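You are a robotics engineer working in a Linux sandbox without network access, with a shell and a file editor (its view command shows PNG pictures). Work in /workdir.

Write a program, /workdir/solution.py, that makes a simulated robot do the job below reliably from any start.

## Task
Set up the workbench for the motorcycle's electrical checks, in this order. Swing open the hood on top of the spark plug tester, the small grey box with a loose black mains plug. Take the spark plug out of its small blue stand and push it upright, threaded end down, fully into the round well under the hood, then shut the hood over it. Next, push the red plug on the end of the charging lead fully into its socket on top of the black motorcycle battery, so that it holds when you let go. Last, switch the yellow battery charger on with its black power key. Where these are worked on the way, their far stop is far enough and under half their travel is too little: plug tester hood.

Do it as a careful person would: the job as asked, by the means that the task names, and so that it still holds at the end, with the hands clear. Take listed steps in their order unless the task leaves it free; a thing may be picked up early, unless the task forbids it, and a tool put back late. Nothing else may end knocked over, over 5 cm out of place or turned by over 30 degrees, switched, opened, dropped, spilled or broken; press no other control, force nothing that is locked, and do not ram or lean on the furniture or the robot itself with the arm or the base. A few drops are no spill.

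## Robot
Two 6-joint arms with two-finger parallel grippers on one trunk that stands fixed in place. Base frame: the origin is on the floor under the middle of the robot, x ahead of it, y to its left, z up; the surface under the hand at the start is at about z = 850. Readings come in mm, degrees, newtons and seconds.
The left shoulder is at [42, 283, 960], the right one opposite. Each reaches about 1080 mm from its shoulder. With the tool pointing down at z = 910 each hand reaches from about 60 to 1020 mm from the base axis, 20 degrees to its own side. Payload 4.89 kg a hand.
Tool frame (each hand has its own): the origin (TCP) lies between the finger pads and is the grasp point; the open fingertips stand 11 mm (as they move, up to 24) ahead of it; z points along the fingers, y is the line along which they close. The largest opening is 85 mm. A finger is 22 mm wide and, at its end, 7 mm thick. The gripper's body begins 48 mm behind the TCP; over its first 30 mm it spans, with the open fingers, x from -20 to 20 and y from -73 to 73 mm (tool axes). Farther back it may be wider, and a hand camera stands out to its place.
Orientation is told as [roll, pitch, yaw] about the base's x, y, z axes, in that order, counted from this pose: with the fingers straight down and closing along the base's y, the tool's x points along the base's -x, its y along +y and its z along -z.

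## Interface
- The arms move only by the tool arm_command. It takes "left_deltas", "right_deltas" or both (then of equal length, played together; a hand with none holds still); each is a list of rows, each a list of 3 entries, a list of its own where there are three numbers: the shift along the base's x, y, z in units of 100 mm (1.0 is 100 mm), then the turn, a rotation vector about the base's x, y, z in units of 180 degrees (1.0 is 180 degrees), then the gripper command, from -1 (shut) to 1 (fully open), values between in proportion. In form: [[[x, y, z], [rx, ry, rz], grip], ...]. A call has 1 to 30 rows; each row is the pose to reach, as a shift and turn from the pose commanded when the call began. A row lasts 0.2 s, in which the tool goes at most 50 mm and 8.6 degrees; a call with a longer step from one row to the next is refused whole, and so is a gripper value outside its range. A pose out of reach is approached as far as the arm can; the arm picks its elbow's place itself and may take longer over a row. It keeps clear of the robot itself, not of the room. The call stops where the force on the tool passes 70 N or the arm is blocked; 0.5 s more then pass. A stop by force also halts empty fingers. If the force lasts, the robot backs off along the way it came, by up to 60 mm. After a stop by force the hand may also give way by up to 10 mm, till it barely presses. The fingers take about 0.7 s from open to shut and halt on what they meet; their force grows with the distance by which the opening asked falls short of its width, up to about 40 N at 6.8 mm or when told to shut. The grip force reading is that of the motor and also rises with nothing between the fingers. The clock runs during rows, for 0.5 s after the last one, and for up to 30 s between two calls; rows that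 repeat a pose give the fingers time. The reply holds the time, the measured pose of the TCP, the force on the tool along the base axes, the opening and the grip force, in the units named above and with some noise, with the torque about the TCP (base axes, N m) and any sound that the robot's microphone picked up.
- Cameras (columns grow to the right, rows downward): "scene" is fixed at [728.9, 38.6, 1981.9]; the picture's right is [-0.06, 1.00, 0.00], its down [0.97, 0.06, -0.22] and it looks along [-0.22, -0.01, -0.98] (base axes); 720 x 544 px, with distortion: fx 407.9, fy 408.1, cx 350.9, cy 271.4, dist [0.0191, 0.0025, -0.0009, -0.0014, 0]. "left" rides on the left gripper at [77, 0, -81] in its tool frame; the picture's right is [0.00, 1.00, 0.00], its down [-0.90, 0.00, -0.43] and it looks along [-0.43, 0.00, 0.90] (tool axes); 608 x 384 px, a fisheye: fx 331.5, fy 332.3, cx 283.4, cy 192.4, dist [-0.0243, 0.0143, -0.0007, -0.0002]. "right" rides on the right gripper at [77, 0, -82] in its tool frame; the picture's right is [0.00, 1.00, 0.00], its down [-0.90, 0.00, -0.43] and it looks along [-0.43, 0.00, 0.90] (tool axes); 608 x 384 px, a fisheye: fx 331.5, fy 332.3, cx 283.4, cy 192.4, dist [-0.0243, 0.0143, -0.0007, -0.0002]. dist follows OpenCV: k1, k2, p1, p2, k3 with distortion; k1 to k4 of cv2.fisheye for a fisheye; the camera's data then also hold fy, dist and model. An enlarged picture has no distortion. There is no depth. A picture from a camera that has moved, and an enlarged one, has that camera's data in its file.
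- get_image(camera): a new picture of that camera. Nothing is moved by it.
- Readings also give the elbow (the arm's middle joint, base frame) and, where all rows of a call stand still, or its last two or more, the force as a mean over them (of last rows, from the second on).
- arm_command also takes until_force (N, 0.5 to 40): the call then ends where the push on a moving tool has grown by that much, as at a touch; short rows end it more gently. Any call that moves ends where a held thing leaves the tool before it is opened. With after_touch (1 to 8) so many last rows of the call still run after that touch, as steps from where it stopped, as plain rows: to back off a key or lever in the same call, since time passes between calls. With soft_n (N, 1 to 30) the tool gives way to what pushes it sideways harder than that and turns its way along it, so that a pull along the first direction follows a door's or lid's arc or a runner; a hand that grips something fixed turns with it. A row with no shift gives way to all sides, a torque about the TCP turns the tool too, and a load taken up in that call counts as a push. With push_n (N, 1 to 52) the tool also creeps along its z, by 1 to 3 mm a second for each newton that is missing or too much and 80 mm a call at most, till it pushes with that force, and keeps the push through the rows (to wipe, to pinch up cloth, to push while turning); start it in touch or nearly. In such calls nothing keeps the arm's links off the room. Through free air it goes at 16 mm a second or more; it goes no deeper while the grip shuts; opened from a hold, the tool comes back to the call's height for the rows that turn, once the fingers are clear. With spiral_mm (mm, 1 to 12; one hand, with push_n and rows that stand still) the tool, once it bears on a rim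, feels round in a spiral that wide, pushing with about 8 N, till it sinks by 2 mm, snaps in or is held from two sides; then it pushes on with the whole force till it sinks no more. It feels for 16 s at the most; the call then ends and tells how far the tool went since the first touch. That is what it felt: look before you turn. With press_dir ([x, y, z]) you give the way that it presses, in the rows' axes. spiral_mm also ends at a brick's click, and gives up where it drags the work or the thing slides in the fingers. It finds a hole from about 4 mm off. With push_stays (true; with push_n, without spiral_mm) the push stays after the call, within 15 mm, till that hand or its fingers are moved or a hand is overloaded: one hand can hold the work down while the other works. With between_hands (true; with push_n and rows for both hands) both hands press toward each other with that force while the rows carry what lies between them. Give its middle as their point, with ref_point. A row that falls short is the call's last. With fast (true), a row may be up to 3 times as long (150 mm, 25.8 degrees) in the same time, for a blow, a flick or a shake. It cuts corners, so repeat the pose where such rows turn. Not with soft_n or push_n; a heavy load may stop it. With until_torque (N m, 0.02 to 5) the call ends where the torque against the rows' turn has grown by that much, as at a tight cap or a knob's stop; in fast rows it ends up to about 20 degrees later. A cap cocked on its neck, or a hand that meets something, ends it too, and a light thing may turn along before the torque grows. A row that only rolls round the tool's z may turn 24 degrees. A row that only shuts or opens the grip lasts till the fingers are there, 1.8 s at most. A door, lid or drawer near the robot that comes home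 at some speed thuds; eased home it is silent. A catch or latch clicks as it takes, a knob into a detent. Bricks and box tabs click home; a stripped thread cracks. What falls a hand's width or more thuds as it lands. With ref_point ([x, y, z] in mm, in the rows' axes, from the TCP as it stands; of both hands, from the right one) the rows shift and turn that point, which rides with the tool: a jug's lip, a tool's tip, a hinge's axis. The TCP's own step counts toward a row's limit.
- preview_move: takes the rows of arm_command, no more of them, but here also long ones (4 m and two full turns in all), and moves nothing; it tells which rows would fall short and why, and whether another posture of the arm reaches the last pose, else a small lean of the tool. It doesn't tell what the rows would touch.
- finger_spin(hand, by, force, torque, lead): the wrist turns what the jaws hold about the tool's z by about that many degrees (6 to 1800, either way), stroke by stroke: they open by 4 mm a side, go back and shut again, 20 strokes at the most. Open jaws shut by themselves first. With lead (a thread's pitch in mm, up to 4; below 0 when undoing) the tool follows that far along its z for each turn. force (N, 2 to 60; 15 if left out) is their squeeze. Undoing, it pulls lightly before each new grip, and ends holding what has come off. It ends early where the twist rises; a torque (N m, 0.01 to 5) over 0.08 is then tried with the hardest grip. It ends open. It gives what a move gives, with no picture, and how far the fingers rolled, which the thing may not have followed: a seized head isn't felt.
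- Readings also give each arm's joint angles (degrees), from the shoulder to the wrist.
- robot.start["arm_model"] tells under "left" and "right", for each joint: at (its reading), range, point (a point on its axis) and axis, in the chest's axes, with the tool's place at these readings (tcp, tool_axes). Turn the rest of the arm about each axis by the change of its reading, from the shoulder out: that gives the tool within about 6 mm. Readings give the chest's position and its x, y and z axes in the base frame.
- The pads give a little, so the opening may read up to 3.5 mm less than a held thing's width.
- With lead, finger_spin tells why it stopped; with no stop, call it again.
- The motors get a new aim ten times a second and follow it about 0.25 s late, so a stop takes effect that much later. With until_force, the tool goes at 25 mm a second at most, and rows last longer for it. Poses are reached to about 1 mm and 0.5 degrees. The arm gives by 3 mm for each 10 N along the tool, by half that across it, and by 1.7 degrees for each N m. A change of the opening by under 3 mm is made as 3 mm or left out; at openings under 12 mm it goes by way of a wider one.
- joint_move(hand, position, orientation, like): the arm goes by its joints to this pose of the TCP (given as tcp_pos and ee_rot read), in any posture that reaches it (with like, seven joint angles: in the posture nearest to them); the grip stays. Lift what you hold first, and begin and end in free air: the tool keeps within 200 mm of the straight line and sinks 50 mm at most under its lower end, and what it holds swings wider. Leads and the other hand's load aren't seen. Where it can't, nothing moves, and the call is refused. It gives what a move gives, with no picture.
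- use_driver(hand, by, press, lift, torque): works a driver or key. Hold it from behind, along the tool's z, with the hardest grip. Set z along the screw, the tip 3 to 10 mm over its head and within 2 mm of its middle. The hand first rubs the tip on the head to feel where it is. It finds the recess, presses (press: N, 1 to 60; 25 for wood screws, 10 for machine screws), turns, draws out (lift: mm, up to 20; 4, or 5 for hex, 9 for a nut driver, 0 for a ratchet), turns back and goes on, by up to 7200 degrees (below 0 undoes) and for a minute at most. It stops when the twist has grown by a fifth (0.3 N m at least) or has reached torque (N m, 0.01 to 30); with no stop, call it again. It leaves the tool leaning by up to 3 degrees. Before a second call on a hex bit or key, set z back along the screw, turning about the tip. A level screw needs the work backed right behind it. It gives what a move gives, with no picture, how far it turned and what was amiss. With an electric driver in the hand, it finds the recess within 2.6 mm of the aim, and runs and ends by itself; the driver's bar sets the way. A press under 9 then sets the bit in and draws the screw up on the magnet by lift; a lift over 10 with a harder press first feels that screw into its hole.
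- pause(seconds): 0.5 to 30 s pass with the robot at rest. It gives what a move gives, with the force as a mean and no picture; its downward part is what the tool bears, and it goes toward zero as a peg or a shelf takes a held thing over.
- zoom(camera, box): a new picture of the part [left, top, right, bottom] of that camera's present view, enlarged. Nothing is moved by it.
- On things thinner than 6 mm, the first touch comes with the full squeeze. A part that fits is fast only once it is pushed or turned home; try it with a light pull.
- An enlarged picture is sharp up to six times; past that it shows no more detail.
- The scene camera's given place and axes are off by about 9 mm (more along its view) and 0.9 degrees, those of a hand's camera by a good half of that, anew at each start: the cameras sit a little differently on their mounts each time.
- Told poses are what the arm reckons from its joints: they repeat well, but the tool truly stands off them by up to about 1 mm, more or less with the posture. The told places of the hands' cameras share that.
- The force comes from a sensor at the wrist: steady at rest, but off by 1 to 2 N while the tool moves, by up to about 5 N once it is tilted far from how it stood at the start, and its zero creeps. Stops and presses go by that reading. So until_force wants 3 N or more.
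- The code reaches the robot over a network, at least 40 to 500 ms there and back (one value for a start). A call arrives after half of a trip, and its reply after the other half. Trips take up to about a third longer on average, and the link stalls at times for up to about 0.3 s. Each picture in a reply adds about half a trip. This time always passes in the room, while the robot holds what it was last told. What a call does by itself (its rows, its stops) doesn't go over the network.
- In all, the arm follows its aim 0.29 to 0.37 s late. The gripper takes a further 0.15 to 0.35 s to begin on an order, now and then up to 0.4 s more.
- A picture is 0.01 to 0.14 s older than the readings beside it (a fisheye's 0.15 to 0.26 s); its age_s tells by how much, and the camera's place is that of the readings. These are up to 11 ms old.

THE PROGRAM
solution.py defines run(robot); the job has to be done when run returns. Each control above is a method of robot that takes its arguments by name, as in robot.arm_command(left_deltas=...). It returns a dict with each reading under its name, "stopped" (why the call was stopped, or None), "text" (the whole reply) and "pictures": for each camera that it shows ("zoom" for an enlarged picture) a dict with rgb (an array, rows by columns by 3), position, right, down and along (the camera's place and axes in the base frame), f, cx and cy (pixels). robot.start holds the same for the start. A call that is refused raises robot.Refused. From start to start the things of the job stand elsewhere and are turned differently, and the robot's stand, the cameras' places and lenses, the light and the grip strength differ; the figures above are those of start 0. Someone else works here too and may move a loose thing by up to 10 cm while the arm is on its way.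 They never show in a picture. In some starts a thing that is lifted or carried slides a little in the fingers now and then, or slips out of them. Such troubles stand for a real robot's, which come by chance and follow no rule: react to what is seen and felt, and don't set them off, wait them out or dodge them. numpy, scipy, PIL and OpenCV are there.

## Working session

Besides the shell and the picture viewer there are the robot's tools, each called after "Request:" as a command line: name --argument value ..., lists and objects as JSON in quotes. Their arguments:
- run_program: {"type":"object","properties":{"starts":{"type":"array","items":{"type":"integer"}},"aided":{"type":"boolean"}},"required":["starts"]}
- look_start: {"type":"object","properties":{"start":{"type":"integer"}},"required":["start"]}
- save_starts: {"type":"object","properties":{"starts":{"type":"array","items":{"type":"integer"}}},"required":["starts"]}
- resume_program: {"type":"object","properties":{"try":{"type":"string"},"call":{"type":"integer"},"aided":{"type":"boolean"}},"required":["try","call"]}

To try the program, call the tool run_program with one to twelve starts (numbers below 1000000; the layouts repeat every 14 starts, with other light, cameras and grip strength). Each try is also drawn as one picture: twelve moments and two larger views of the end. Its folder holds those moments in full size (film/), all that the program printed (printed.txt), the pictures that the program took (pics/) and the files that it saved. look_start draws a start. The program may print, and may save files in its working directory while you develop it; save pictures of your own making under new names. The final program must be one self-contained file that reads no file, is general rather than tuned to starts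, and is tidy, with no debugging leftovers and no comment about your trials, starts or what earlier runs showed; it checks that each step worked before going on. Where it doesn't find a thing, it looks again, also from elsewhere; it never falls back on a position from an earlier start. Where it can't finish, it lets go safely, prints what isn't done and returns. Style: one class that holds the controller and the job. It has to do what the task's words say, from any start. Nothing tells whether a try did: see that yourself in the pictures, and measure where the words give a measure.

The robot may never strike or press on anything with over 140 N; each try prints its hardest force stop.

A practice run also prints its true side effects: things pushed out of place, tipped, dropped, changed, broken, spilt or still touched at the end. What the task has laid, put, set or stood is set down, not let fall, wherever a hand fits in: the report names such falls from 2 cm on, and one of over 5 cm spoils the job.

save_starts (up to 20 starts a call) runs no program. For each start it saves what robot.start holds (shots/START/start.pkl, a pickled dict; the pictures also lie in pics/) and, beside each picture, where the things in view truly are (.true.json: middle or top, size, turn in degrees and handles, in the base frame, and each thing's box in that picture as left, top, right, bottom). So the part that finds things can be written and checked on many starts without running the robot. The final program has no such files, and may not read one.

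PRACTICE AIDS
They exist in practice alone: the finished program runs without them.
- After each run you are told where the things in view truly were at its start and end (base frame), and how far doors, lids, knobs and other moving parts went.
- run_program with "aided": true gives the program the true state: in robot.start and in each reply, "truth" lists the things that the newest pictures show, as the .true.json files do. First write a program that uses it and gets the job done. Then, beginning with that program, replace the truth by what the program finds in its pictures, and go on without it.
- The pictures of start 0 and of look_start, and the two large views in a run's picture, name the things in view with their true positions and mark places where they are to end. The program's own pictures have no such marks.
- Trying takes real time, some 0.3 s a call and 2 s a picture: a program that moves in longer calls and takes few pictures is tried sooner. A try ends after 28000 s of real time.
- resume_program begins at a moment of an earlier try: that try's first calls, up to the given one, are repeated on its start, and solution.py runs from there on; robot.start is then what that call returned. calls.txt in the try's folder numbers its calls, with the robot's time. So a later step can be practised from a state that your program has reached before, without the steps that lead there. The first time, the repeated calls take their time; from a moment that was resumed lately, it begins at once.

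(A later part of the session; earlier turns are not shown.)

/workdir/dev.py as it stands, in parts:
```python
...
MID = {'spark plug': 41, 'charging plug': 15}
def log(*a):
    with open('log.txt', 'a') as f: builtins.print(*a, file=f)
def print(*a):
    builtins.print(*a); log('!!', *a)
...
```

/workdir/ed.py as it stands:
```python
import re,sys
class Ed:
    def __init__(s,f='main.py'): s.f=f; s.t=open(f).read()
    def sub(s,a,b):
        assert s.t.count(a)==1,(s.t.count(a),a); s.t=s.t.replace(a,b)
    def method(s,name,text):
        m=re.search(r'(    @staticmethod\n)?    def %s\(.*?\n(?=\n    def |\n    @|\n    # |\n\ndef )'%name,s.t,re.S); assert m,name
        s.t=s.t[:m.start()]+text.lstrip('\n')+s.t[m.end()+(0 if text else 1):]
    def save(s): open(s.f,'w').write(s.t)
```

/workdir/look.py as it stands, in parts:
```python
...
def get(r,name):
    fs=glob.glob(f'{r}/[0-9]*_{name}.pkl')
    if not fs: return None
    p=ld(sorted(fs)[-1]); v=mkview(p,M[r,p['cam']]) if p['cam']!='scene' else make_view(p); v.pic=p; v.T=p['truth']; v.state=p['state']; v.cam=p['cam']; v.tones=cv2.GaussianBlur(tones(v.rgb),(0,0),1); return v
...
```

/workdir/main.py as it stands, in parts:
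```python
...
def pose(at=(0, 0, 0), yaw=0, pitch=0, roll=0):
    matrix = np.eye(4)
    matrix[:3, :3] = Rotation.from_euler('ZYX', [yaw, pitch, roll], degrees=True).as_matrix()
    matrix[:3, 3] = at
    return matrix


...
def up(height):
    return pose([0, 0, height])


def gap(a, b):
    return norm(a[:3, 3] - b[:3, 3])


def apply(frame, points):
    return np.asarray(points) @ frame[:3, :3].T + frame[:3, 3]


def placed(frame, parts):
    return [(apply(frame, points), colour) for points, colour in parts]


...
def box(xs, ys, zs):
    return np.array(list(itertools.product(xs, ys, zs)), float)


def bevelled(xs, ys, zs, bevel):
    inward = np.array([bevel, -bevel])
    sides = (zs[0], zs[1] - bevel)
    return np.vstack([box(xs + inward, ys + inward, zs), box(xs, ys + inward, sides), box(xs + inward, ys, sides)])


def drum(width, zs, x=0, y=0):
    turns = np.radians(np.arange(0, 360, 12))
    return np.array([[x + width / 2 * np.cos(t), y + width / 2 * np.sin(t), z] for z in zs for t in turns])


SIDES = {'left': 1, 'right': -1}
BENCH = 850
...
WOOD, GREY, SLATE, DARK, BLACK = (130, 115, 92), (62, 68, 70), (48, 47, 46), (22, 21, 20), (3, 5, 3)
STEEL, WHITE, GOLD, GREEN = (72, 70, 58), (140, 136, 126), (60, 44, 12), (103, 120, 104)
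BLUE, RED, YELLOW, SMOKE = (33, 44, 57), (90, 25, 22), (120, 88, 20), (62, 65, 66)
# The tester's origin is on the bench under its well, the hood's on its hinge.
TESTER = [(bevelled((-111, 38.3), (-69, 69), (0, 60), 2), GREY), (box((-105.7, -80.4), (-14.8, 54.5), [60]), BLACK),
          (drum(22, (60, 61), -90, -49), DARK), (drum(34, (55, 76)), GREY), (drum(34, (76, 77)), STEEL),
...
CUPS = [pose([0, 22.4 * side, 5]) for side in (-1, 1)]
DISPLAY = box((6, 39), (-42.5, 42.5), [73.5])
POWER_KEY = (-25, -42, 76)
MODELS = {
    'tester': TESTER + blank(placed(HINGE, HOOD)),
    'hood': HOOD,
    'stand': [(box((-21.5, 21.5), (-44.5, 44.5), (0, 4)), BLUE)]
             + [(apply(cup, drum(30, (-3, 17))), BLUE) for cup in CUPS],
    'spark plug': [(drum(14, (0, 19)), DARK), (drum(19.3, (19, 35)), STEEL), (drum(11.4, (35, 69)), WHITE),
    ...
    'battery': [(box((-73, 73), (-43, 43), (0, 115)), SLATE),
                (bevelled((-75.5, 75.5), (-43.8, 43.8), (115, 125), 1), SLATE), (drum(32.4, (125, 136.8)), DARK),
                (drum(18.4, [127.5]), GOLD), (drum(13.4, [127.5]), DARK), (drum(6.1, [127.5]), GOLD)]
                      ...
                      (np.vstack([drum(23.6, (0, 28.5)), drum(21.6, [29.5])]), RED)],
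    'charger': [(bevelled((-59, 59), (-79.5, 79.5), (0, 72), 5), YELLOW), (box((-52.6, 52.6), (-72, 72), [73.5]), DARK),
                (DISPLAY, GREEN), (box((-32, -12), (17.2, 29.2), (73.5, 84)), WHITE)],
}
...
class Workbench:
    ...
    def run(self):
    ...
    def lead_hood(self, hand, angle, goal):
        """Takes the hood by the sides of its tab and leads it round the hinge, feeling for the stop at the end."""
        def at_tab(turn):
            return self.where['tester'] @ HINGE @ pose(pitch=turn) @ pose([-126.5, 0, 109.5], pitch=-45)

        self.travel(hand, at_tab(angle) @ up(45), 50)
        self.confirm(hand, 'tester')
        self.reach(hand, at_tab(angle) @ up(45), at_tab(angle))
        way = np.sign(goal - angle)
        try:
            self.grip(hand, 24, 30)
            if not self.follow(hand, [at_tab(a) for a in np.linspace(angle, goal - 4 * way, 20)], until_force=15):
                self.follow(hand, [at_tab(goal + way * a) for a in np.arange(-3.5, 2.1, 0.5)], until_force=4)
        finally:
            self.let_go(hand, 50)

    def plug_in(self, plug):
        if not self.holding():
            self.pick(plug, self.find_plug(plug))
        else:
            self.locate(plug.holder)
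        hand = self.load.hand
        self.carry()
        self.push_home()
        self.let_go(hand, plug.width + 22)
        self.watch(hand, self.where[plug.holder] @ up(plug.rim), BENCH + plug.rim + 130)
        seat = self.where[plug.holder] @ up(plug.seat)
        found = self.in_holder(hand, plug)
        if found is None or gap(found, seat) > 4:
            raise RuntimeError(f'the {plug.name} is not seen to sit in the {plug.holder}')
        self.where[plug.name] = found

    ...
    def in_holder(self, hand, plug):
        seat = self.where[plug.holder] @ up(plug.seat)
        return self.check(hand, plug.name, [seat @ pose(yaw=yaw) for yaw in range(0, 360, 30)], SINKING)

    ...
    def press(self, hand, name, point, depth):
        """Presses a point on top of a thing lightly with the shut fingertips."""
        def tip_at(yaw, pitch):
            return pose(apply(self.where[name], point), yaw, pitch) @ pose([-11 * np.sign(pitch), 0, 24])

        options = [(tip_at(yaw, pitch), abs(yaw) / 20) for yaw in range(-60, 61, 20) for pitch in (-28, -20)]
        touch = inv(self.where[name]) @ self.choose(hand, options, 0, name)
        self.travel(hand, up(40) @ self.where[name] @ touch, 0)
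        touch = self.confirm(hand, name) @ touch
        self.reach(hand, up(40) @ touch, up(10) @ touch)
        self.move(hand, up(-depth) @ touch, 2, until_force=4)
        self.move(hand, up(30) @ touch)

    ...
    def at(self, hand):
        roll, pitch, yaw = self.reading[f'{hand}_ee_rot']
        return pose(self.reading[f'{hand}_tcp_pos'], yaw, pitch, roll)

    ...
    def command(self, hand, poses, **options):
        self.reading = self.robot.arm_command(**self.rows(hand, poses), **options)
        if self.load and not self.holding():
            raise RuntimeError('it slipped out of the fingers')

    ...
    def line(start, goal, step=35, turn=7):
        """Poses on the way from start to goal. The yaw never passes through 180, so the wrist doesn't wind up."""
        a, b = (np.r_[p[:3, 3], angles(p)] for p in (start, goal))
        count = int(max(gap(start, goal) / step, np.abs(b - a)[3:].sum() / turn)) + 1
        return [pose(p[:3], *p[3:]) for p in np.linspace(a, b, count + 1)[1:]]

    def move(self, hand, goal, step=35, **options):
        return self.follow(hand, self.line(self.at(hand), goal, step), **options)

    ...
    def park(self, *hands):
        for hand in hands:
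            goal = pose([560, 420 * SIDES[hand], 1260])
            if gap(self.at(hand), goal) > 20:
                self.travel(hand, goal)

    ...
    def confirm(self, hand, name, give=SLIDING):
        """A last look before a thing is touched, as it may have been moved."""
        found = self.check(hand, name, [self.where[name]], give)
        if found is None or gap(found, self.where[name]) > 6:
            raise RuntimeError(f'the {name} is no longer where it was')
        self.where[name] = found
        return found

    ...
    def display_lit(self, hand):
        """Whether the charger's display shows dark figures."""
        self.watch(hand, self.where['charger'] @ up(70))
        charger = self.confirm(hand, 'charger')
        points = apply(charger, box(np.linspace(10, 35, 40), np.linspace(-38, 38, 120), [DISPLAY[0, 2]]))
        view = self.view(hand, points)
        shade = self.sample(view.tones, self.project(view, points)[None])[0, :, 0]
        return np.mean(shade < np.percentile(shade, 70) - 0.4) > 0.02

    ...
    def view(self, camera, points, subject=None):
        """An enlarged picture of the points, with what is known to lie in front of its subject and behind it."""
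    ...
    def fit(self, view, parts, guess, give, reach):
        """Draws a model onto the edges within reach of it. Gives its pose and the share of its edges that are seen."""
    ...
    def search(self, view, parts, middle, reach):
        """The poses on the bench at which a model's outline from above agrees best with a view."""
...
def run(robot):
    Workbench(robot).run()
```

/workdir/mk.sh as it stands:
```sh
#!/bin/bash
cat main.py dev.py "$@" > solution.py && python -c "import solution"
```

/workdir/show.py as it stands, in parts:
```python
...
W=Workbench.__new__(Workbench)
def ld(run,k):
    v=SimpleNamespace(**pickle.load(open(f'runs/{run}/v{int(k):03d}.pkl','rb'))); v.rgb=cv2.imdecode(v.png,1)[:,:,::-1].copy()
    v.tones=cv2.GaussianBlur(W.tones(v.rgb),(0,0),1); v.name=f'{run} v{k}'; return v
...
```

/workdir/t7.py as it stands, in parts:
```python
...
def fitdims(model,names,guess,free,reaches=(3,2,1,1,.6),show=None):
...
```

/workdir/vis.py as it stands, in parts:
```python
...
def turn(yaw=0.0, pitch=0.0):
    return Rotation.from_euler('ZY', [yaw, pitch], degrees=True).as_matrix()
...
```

```bash
cd /workdir; grep -v ' spot [lr]' runs/014_start5/log.txt | cut -c1-170; grep -A1 -B1 -E 'hold|hood [0-9]|check s' runs/014_start0/log.txt | grep -E 'hold|hood|check s|plug' | cut -c1-150
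```

```text
== #0 find the things on the bench
  v2 #10 check s tester q0.90  [394.9 -54.3 864.1] [-0.3  1.  -0.5] err [-5.1 -4.3]
 v1 spot s tester 4.6s True
  v4 #14 check s stand q1.00  [414.7 168.7 875.8] [-0.1 -0.  -0. ] err [-5.3 -1.3]
 v3 spot s stand 4.9s True
  v6 #18 check s battery q0.94  [652.6 163.3 871.5] [88.  -0.  -0.1] err [-4.4 -1.7]
 v5 spot s battery 4.5s True
  v8 #22 check s charger q0.71  [958.5 146.6 863. ] [-0.2 -0.4 -0.3] 
 v7 spot s charger 5.2s True
  v10 #26 check s charging plug q0.93  [749.9  30.6 858.6] [-0.6  0.1 -0. ] 
 v9 spot s charging plug 5.6s True
  matches 15 1047
calib left [ 1.5  0.8 -3.6] [ 0.8 -0.4  0.4] [0.94, 0.94]
  matches 15 874
calib right [-0.2 -3.9 -3.1] [-0.2  0.2  0.4] [0.96, 0.96]
== #65 open the tester's hood
  v24 #72 check r tester q0.98  [399.8 -50.3 850. ] [-0.  0.  0.] err [-0.2 -0.3]
  v25 #77 check r tester q0.89  [399.5 -50.  850. ] [-0.  0.  0.] err [-0.5 -0. ]
  v26 #79 check r hood q0.99  [437.5 -50.  912. ] [-0.   0.1  0. ] 
     hood 0.1 -0.0
  v27 #84 check r tester q0.92  [400.  -49.9 850. ] [-0.1  0.   0. ] err [0.  0.1]
   #89 r [ 517.9  -49.9 1059.1] [ 0.1 32.4  0.1] F [0.3 4.4 1.7] w 30.0  stopped in row 5 (right hand): touch; the commanded pose now lies on t
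  v28 #96 check r tester q0.88  [399.6 -49.7 850. ] [0. 0. 0.] err [-0.4  0.3]
  v29 #98 check r hood q0.57  [437.6 -49.6 912. ] [ 0.  80.1 -0. ] 
     hood 80.1 80.0
== #98 push the spark plug into the well
  v31 #105 check r tester q0.97  [400.  -49.7 850. ] [0. 0. 0.] err [-0.   0.3]
  v32 #107 check r spark plug q0.05 NO [400.  -49.7 910.1] [-60.4   0.2   0.1] err [ -20.  -242.9   55.1] tilt 0
  v34 #117 check l stand q0.95  [420.7 170.1 850. ] [0.2 0.  0. ] err [0.7 0.1]
  v35 #119 check l spark plug q0.86  [420.7 192.8 855. ] [ 0.4 -0.   0.1] err [ 0.7 -0.3 -0. ] tilt 0
  choose left [420.7 192.8 917. ] [  0. -15.   0.] clear 20.1
  v36 #125 check l spark plug q0.75  [421.  192.7 855. ] [ 0.3 -0.1  0. ] err [ 0.9 -0.3 -0. ] tilt 0
  v37 #134 check l spark plug q0.83  [366.8  -8.6 943.6] [ 0.8 -0.   0.6] err [ 0.8 -0.1  0.6] tilt 1
     hold [81, 83, 81, 82, 34, 20] [-0.1  0.2  0.4] before err [ 0.8 -0.2  0.2] tilt 1
  v38 #136 check l tester q0.91  [401.  -50.2 850. ] [0.1 0.  0. ] err [ 1.  -0.2]
  v39 #139 check l tester q0.90  [400.9 -50.5 850. ] [0.2 0.  0. ] err [ 0.9 -0.5]
   #141 l [400.9 -50.6 973.6] [  0.2 -15.1   0. ] F [-0.2 -0.1  1. ] w 12.4  stopped in row 18 (left hand): touch; the commanded pose now lies on t
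   #142 l [400.8 -50.8 973.4] [  0.2 -15.3   0. ] F [-1.4  1.4 15.4] w 12.4 PUSH 
  v40 #148 check l tester q0.83  [400.8 -50.4 850. ] [0.1 0.  0. ] err [ 0.8 -0.4]
  v41 #155 check l spark plug q0.73  [400.7 -50.4 909. ] [120.5  -0.1  -0.2] err [ 1.6 -0.5 -1. ] tilt 0
== #155 shut the tester's hood
  v43 #165 check r tester q0.89  [399.8 -49.9 850. ] [-0.  0.  0.] err [-0.2  0.1]
  v44 #170 check r tester q0.89  [399.6 -49.7 850. ] [-0.  0.  0.] err [-0.4  0.3]
  v45 #172 check r hood q0.59  [437.6 -49.7 912. ] [-0.  79.6 -0. ] 
     hood 79.6 80.0
  v46 #177 check r tester q0.97  [400.1 -49.5 850. ] [-0.  0.  0.] err [0.1 0.5]
   #182 r [ 314.3  -50.2 1024.3] [  0.2 -44.   -0.1] F [-1.5 -5.3  1.4] w 30.0  stopped in row 7 (right hand): touch; the commanded pose now lies on t
  v47 #189 check r tester q0.74  [399.4 -49.7 850. ] [0.1 0.  0. ] err [-0.6  0.3]
  v48 #191 check r hood q0.99  [437.4 -49.7 912. ] [0.1 2.3 0. ] 
     hood 2.3 2.1
  choose right [ 343.9  -49.8 1043.7] [  0. -28.   0.] clear 49.2
  v49 #197 check r tester q0.94  [400.3 -49.9 850. ] [0. 0. 0.] err [0.3 0.1]
   #200 r [ 344.8  -50.2 1040.1] [ -0.3 -28.3   0. ] F [ 0.  -1.1  2.4] w 0.0  stopped in row 10 (right hand): touch; the commanded pose now lies on  heard: thud
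  v50 #206 check r tester q0.84  [399.3 -49.9 850. ] [-0.  0.  0.] err [-0.7  0.1]
  v51 #208 check r hood q0.99  [437.3 -50.  912. ] [-0.   0.2  0. ] 
     hood 0.2 -0.0
== #208 push the charging plug into the battery
  v53 #218 check l battery q0.98  [657.7 165.2 850. ] [-91.7   0.    0. ] err [0.7 0.2]
  v54 #220 check l charging plug q0.12 NO [657.6 165.2 972.7] [98.3  0.1 -0.1] err [-92.4 130.2 122.7] tilt 0
  v56 #227 check l charging plug q0.89  [751.   35.1 850. ] [-1.3  0.   0. ] err [1.  0.1 0. ] tilt 0
  choose left [751.   35.1 886. ] [-1.3  0.   0. ] clear 26.9
  v57 #233 check l charging plug q0.92  [751.1  34.9 850. ] [-1.4 -0.1 -0. ] err [ 1.1 -0.1  0. ] tilt 0
  v58 #242 check l charging plug q0.84  [ 624.1  205.9 1012.1] [-0.9  0.  -0.1] err [ 1.1 -0.1  0.1] tilt 0
     hold [83, 83, 84, 84, 23, 14] [ 0.2  0.2 -0. ] before err [ 0.9 -0.4  0.1] tilt 0
  v59 #244 check l battery q0.86  [658.1 164.7 850. ] [-91.8   0.    0. ] err [ 1.1 -0.3]
  v60 #247 check l battery q0.93  [657.6 165.  850. ] [-91.7   0.    0. ] err [0.6 0. ]
   #249 l [ 657.8  164.9 1023.7] [ 0.  -0.3 -1.7] F [0.  1.3 0.1] w 24.0  stopped in row 10 (left hand): touch; the commanded pose now lies on t
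   #250 l [ 657.8  164.9 1014.5] [ 0.  -0.8 -1.7] F [-2.3  4.2 28.8] w 24.0 PUSH  heard: snap
  v61 #257 check l battery q0.91  [657.5 164.7 850. ] [-91.7   0.    0. ] err [ 0.5 -0.3]
  v62 #264 check l charging plug q0.80  [657.5 164.9 980.4] [-1.7 -0.1 -0.4] err [-0.6  0.   2.4] tilt 0
== #264 switch the charger on
  v64 #271 check l charger q0.55  [961.1 150.4 850. ] [0.1 0.  0. ] err [1.1 0.4]
  v65 #276 check l charger q0.54  [961.1 150.3 850. ] [0.2 0.  0. ] err [1.1 0.3]
  v66 lit False
  choose left [934.8 108.2 952.4] [  0. -28.   0.] clear 92.7
  v67 #284 check l charger q0.60  [959.9 150.4 850. ] [-0.1  0.   0. ] err [-0.1  0.4]
   #287 l [933.6 108.3 951.2] [  0.1 -28.2  -0.4] F [-1.   0.6  1.9] w 0.0  stopped in row 9 (left hand): touch; the commanded pose now lies on th heard: click
  v68 #293 check l charger q0.54  [961.4 150.4 850. ] [0.2 0.  0. ] err [1.4 0.4]
  v69 lit True
== #295 let go and take the hands away
!! The workbench is set up.
  v2 #10 check s tester q0.81  [403.4 -40.9 860.5] [-0.4 -0.   0.1] err [3.4 9.1]
  v4 #14 check s stand q0.96  [422.2 179.  853.9] [179.8   0.2  -0.1] err [2.2 9. ]
  v6 #18 check s battery q0.83  [684.7 160.9 863.3] [-85.7  -0.5  -0. ] err [2.7 5.9]
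  v8 #22 check s charger q0.71  [964.6 158.3 853.3] [ 0.  -1.   1.5] 
  v10 #26 check s charging plug q0.86  [752.5  42.2 856.1] [-1.6  0.1 -0. ] 
 v9 spot s charging plug 5.3s True
  v26 #79 check r hood q0.96  [437.9 -49.9 912. ] [ 0.  0. -0.] 
     hood 0.0 -0.0
  v29 #98 check r hood q0.62  [438.3 -49.4 912. ] [ 0.2 79.8 -0. ] 
     hood 79.8 80.0
== #98 push the spark plug into the well
  v37 #134 check l spark plug q0.89  [367.6  -9.7 942.7] [ 0.2  0.1 -0.1] err [-0.4  0.4 -0.3] tilt 1
     hold [87, 88, 88, 89, 36, 23] [ 0.  -0.1 -0. ] before err [-0.6  0.4 -0.3] tilt 1
  v45 #171 check r hood q0.59  [438.2 -49.6 912. ] [ 0.2 79.8  0. ] 
     hood 79.8 80.0
  v48 #190 check r hood q0.98  [438.2 -50.2 912. ] [0.  1.3 0. ] 
     hood 1.3 1.3
  v51 #207 check r hood q0.96  [438.2 -50.1 912. ] [-0.  0.  0.] 
     hood 0.0 -0.0
== #207 push the charging plug into the battery
  v58 #241 check l charging plug q0.86  [ 646.5  195.5 1011.3] [-1.5 -0.2  0.4] err [-0.6 -0.6 -0.7] tilt 0
     hold [85, 85, 84, 85, 84, 18] [ 0.  -0.3 -0.6] before err [-0.6 -0.3 -0.1] tilt 0
```

```bash
cd /workdir && ls -l --time-style=full-iso runs/014_start0/{v001,v069,v068}.pkl runs/014_start5/{v001,v069}.pkl runs/014_start?/film.png 2>/dev/null | awk '{print $7,$9}'; du -sh runs; df -h . | tail -1; python show.py 014_start5 8 64 67 29 37 58 62 41
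```

```text
00:00:00.000000000 runs/014_start0/film.png
22:40:46.168560471 runs/014_start0/v001.pkl
22:47:53.586070990 runs/014_start0/v068.pkl
22:47:57.353931155 runs/014_start0/v069.pkl
00:00:00.000000000 runs/014_start5/film.png
22:40:46.269163290 runs/014_start5/v001.pkl
22:48:11.568355762 runs/014_start5/v069.pkl
1.1G	runs
/dev/vda        252G  2.6G   79G   4% /
```

View /workdir/tmp/a.png

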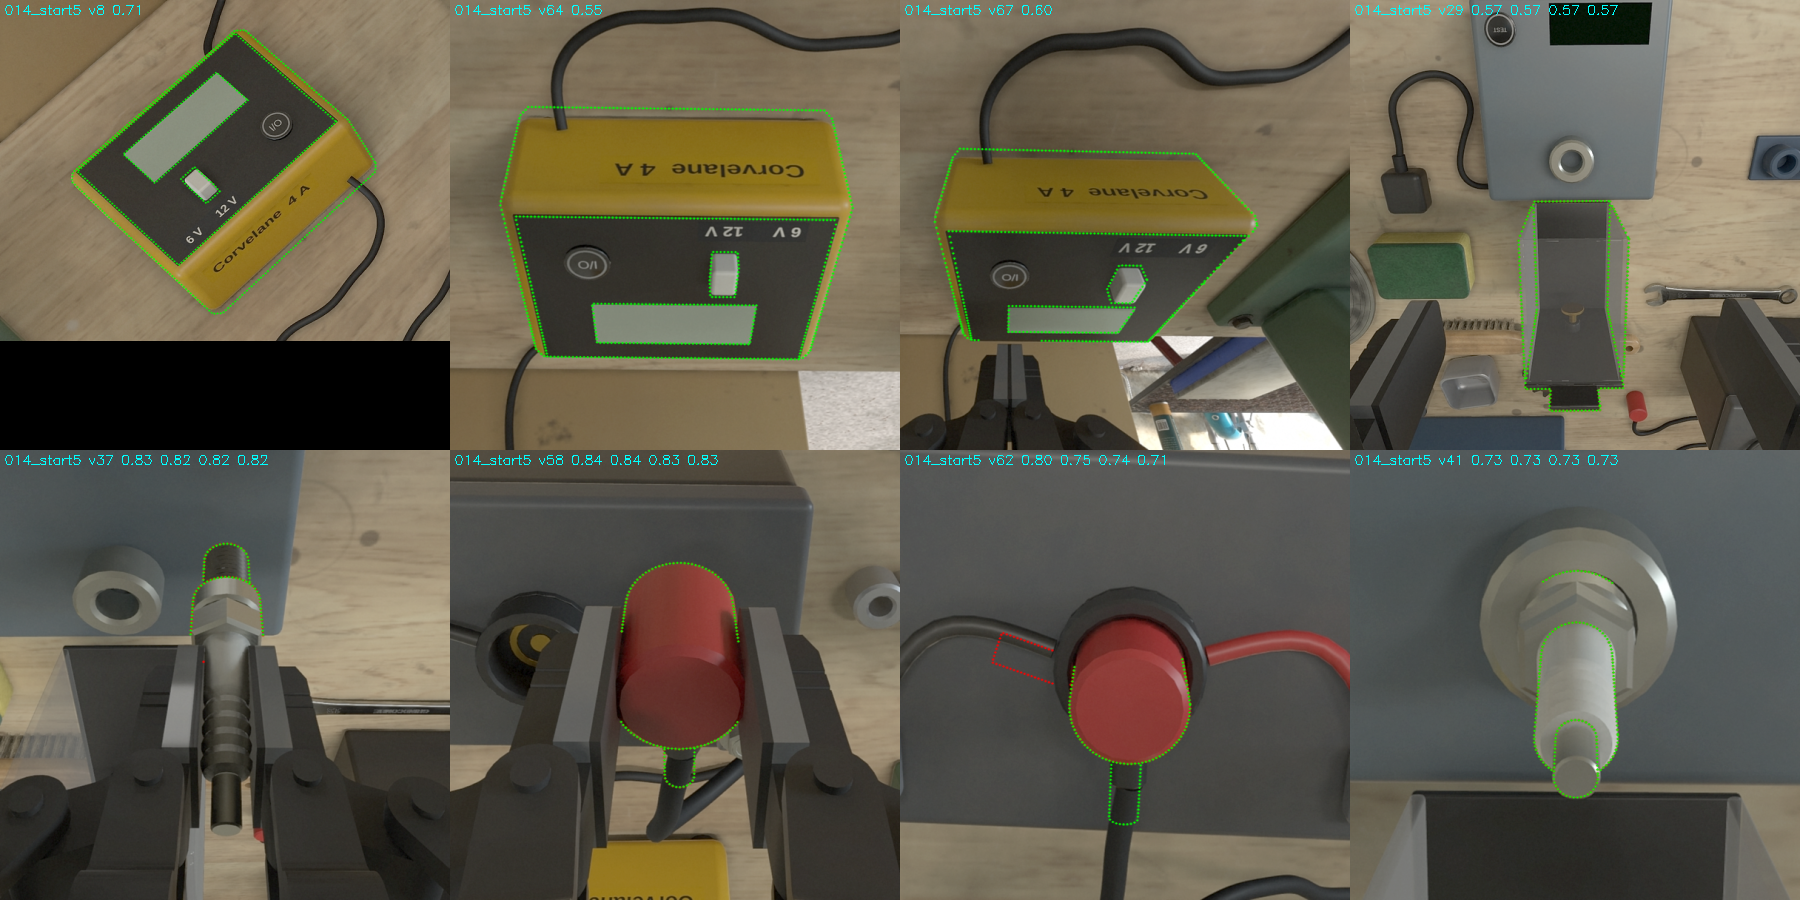

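```bash
cd /workdir && cat > t10.py <<'E'
from t7 import *
def rounded(a,b,z0,z1,r):
    d=np.array([v for v in itertools.product((-1,0,1),repeat=3) if any(v)],float); d/=np.linalg.norm(d,axis=1,keepdims=True)
    return (box(-a+r,a-r,-b+r,b-r,z0+r,z1-r)[:,None]+r*d).reshape(-1,3)
def charger(x,y,yaw,a=59.5,b=79.5,z0=3,H=73,r=8,pa=52.6,pb=72,pz=73.5,l0=6,l1=39,lb=42.5):
    P=[(rounded(a,b,z0,H,r),YELLOW),(box(-pa,pa,-pb,pb,pz,pz),DARK),(box(l0,l1,-lb,lb,pz,pz),LCD)]
    return placed(P,turn(yaw),[x,y,850])
C=lambda v,n:v.T[n]['centre'][:2]
ims=fitdims(charger,['charger','far2'],lambda v:[*C(v,'battery charger'),0],'a b z0 r pa pb l0 l1 lb'.split(),reaches=(5,3,2,1,1,.6))
cv2.imwrite('tmp/a.png',np.hstack(ims))
E
python t10.py
python - <<'E'
import cProfile,pstats,time
from show import *
v=ld('014_start5',1)
t=time.time(); g=W.search(v,MODELS['tester'],(650,0),500); print('search',time.time()-t)
v=ld('014_start5',32)
cProfile.run('[W.fit(v,*f[:4]) for f in v.fits]','/tmp/p'); pstats.Stats('/tmp/p').sort_stats('cumtime').print_stats(8)
E
```

```text
charger 9 q [0.97 0.96 0.97 0.95 0.97 0.92 0.93 0.96 0.97]
  pose [-0.66 -0.07 -0.1 ] [0.97 0.74 0.14]
   a=59.7(0.4), b=79.5(0.3), z0=6.9(0.4), r=7.9(0.3), pa=52.9(0.2), pb=72.4(0.2), l0=7.1(0.1), l1=39.8(0.2), lb=42.8(0.1)
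   {0: (277, 0.93, -0.0), 1: (301, 1.0, -0.02), 2: (140, 1.0, 0.0)}
search 0.2927429676055908
Fri Dec 25 22:49:43 2026    /tmp/p

         142467 function calls in 0.467 seconds

   Ordered by: cumulative time
   List reduced from 154 to 8 due to restriction <8>

   ncalls  tottime  percall  cumtime  percall filename:lineno(function)
        1    0.000    0.000    0.467    0.467 {built-in method builtins.exec}
        1    0.000    0.000    0.467    0.467 <string>:1(<module>)
       12    0.012    0.001    0.467    0.039 /workdir/main.py:689(fit)
       60    0.025    0.000    0.282    0.005 /workdir/main.py:660(outline)
       60    0.149    0.002    0.164    0.003 /workdir/main.py:55(distance)
       60    0.044    0.001    0.116    0.002 /workdir/main.py:718(nearest_edges)
      180    0.000    0.000    0.048    0.000 /workdir/main.py:656(sample)
      180    0.046    0.000    0.046    0.000 {remap}
```

```bash
cd /workdir && cat > t11.py <<'E'
from t7 import *
def rounded(x0,x1,b,z0,z1,r):
    d=np.array([v for v in itertools.product((-1,0,1),repeat=3) if any(v)],float); d/=np.linalg.norm(d,axis=1,keepdims=True)
    return (box(x0+r,x1-r,-b+r,b-r,z0+r,z1-r)[:,None]+r*d).reshape(-1,3)
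def tester(x,y,yaw,x0=-111,x1=38.3,w=69,z0=0,H=60,r=3,d0=-105.7,d1=-80.4,e0=-14.8,e1=54.5):
    P=[(rounded(x0,x1,w,z0,H,r),GREY),(box(d0,d1,e0,e1,H,H),BLACK),(drum(22,H,H+1,-90,-49),DARK),(drum(34,76,77),STEEL),(drum(16.8,76.7,76.7),DARK)]
    return placed(P,turn(yaw),[x,y,850])
fitdims(tester,['tester_open','well','cal_left3','cal_left4'],lambda v:[*v.T['plug tester well']['top'][:2],0],'x0 x1 w z0 r d0 d1 e0 e1'.split())
E
python t11.py
python - <<'E'
from ed import *
e=Ed()
e.sub('''def bevelled(xs, ys, zs, bevel):
    inward = np.array([bevel, -bevel])
    sides = (zs[0], zs[1] - bevel)
    return np.vstack([box(xs + inward, ys + inward, zs), box(xs, ys + inward, sides), box(xs + inward, ys, sides)])
''','''def rounded(xs, ys, zs, radius):
    rays = np.delete(box(*[(-1, 0, 1)] * 3), 13, axis=0)
    core = box(*(np.add(ends, [radius, -radius]) for ends in (xs, ys, zs)))
    return (core[:, None] + radius * rays / norm(rays, axis=1, keepdims=True)).reshape(-1, 3)
''')
e.sub("(bevelled((-111, 38.3), (-69, 69), (0, 60), 2), GREY)","(rounded((-111, 38.3), (-69, 69), (0, 60), 3), GREY)")
e.sub("(bevelled((-75.5, 75.5), (-43.8, 43.8), (115, 125), 1), SLATE)","(rounded((-75.5, 75.5), (-43.8, 43.8), (114, 125), 1.7), SLATE)")
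e.sub("(bevelled((-59, 59), (-79.5, 79.5), (0, 72), 5), YELLOW), (box((-52.6, 52.6), (-72, 72), [73.5]), DARK),\n                (DISPLAY, GREEN), (box((-32, -12), (17.2, 29.2), (73.5, 84)), WHITE)]",
"(rounded((-59.7, 59.7), (-79.5, 79.5), (7, 73), 8), YELLOW),\n                (box((-52.9, 52.9), (-72.4, 72.4), [73.5]), DARK), (box((7.1, 39.8), (-42.8, 42.8), [73.5]), GREEN)]")
e.sub("DISPLAY = box((6, 39), (-42.5, 42.5), [73.5])\nPOWER_KEY = (-25, -42, 76)","DISPLAY = box(np.linspace(11, 36, 40), np.linspace(-38, 38, 120), [73.5])\nPOWER_KEY = (-24.5, -42, 76)")
e.sub('''        charger = self.confirm(hand, 'charger')
        points = apply(charger, box(np.linspace(10, 35, 40), np.linspace(-38, 38, 120), [DISPLAY[0, 2]]))
''','''        points = apply(self.confirm(hand, 'charger'), DISPLAY)
''')
e.sub("for a in np.arange(-3.5, 2.1, 0.5)], until_force=4)","for a in np.arange(-3.5, 1.1, 0.5)], until_force=10)")
e.sub("self.move(hand, up(-depth) @ touch, 2, until_force=4)","self.move(hand, up(-depth) @ touch, 1, until_force=7)")
e.sub('''        seat = self.where[plug.holder] @ up(plug.seat)
        found = self.in_holder(hand, plug)
        if found is None or gap(found, seat) > 4:''','''        seat = self.confirm(hand, plug.holder) @ up(plug.seat)
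        found = self.in_holder(hand, plug)
        if found is None or gap(found, seat) > 5:''')
e.save()
E
cat > exdrop.py <<'E'


class Drop(Dev):
    def true(s, name):
        s.robot.get_image(camera='scene'); t = s.robot.T[name]; return t, np.array(t.get('centre', t.get('top')), float)
    def drop(s, name, holder, grip, lean, rim, rng):
        h = 'left'
        for k in range(5):
            t, c = s.true(name); _, w = s.true(holder)
            if t['tilt'] > 8: break
            foot = c[2] - MID[name]; yaw = 0 if lean else (t['yaw'] + 180) % 180 - 90
            g = pose([c[0], c[1], foot + grip], yaw, -lean)
            s.move(h, up(1100 - g[2, 3]) @ g); s.opening[h] = 40; s.move(h, up(40) @ g); s.move(h, g, 8); s.opening[h] = 0; s.command(h, [s.at(h)] * 2)
            top = up(BENCH + rim + 25 + grip - g[2, 3]) @ g; gate = top.copy(); gate[:2, 3] = w[:2] + [-35, 40]
            way = s.line(g, top, 20) + s.line(top, gate, 30); i = rng.integers(2, len(way) - 1)
            rows = s.rows(h, way[:i + 4])
            for r in rows['left_deltas'][max(i - 2, 0):]: r[2] = -0.1
            s.reading = s.robot.arm_command(**rows); s.opening[h] = 40
            s.move(h, up(70) @ s.at(h)); s.park(h); t, c2 = s.true(name)
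            log('DROP', name, 'from', way[i][:3, 3] - [0, 0, grip + BENCH], '->', c2 - [0, 0, BENCH], 'yaw', t['yaw'], 'tilt', t['tilt'], t.get('foot_top_z'))
            s.view('scene', box((-60, 60), (-60, 60), [0]) + c2)
    def run(s):
        rng = np.random.default_rng(int(abs(s.lens['scene']['position'][0]) * 10))
        s.park(*SIDES); s.where['tester'] = pose([*s.true('plug tester well')[1][:2], BENCH]); s.clearance = lambda *a, **k: 99
        s.drop('charging plug', 'motorcycle battery', 36, 0, 137, rng)
        s.drop('spark plug', 'plug tester well', 62, 15, 77, rng) if False else None
        _, w = s.true('plug tester well'); s.robot.T['gate'] = {'centre': w + [-50, 60, 0]}
        s.drop('spark plug', 'gate', 62, 15, 77, rng)
Dev = Drop
E
sed -i 's/s.clearance = lambda \*a, \*\*k: 99/s.clearance = lambda *a, **k: 99/; s/        s.park(\*SIDES); s.where/        s.clearance = lambda *a, **k: 99; s.park(*SIDES); s.where/' exdrop.py; ./mk.sh exdrop.py
```

```text
tester 12 q [0.93 0.94 0.93 0.86 0.88 0.91 0.94 0.82 0.87 0.93 0.82 0.93]
  pose [0.19 0.02 0.11] [0.46 0.54 0.13]
   x0=-111.5(0.5), x1=39.4(0.8), w=69.7(0.5), z0=2.7(1.0), r=5.0(1.7), d0=-105.7(0.3), d1=-80.4(0.2), e0=-14.7(0.1), e1=54.6(0.2)
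   {0: (374, 0.92, 0.04), 1: (130, 1.0, -0.01), 2: (32, 0.92, 0.03), 3: (232, 0.89, -0.05), 4: (113, 1.0, 0.0)}
```

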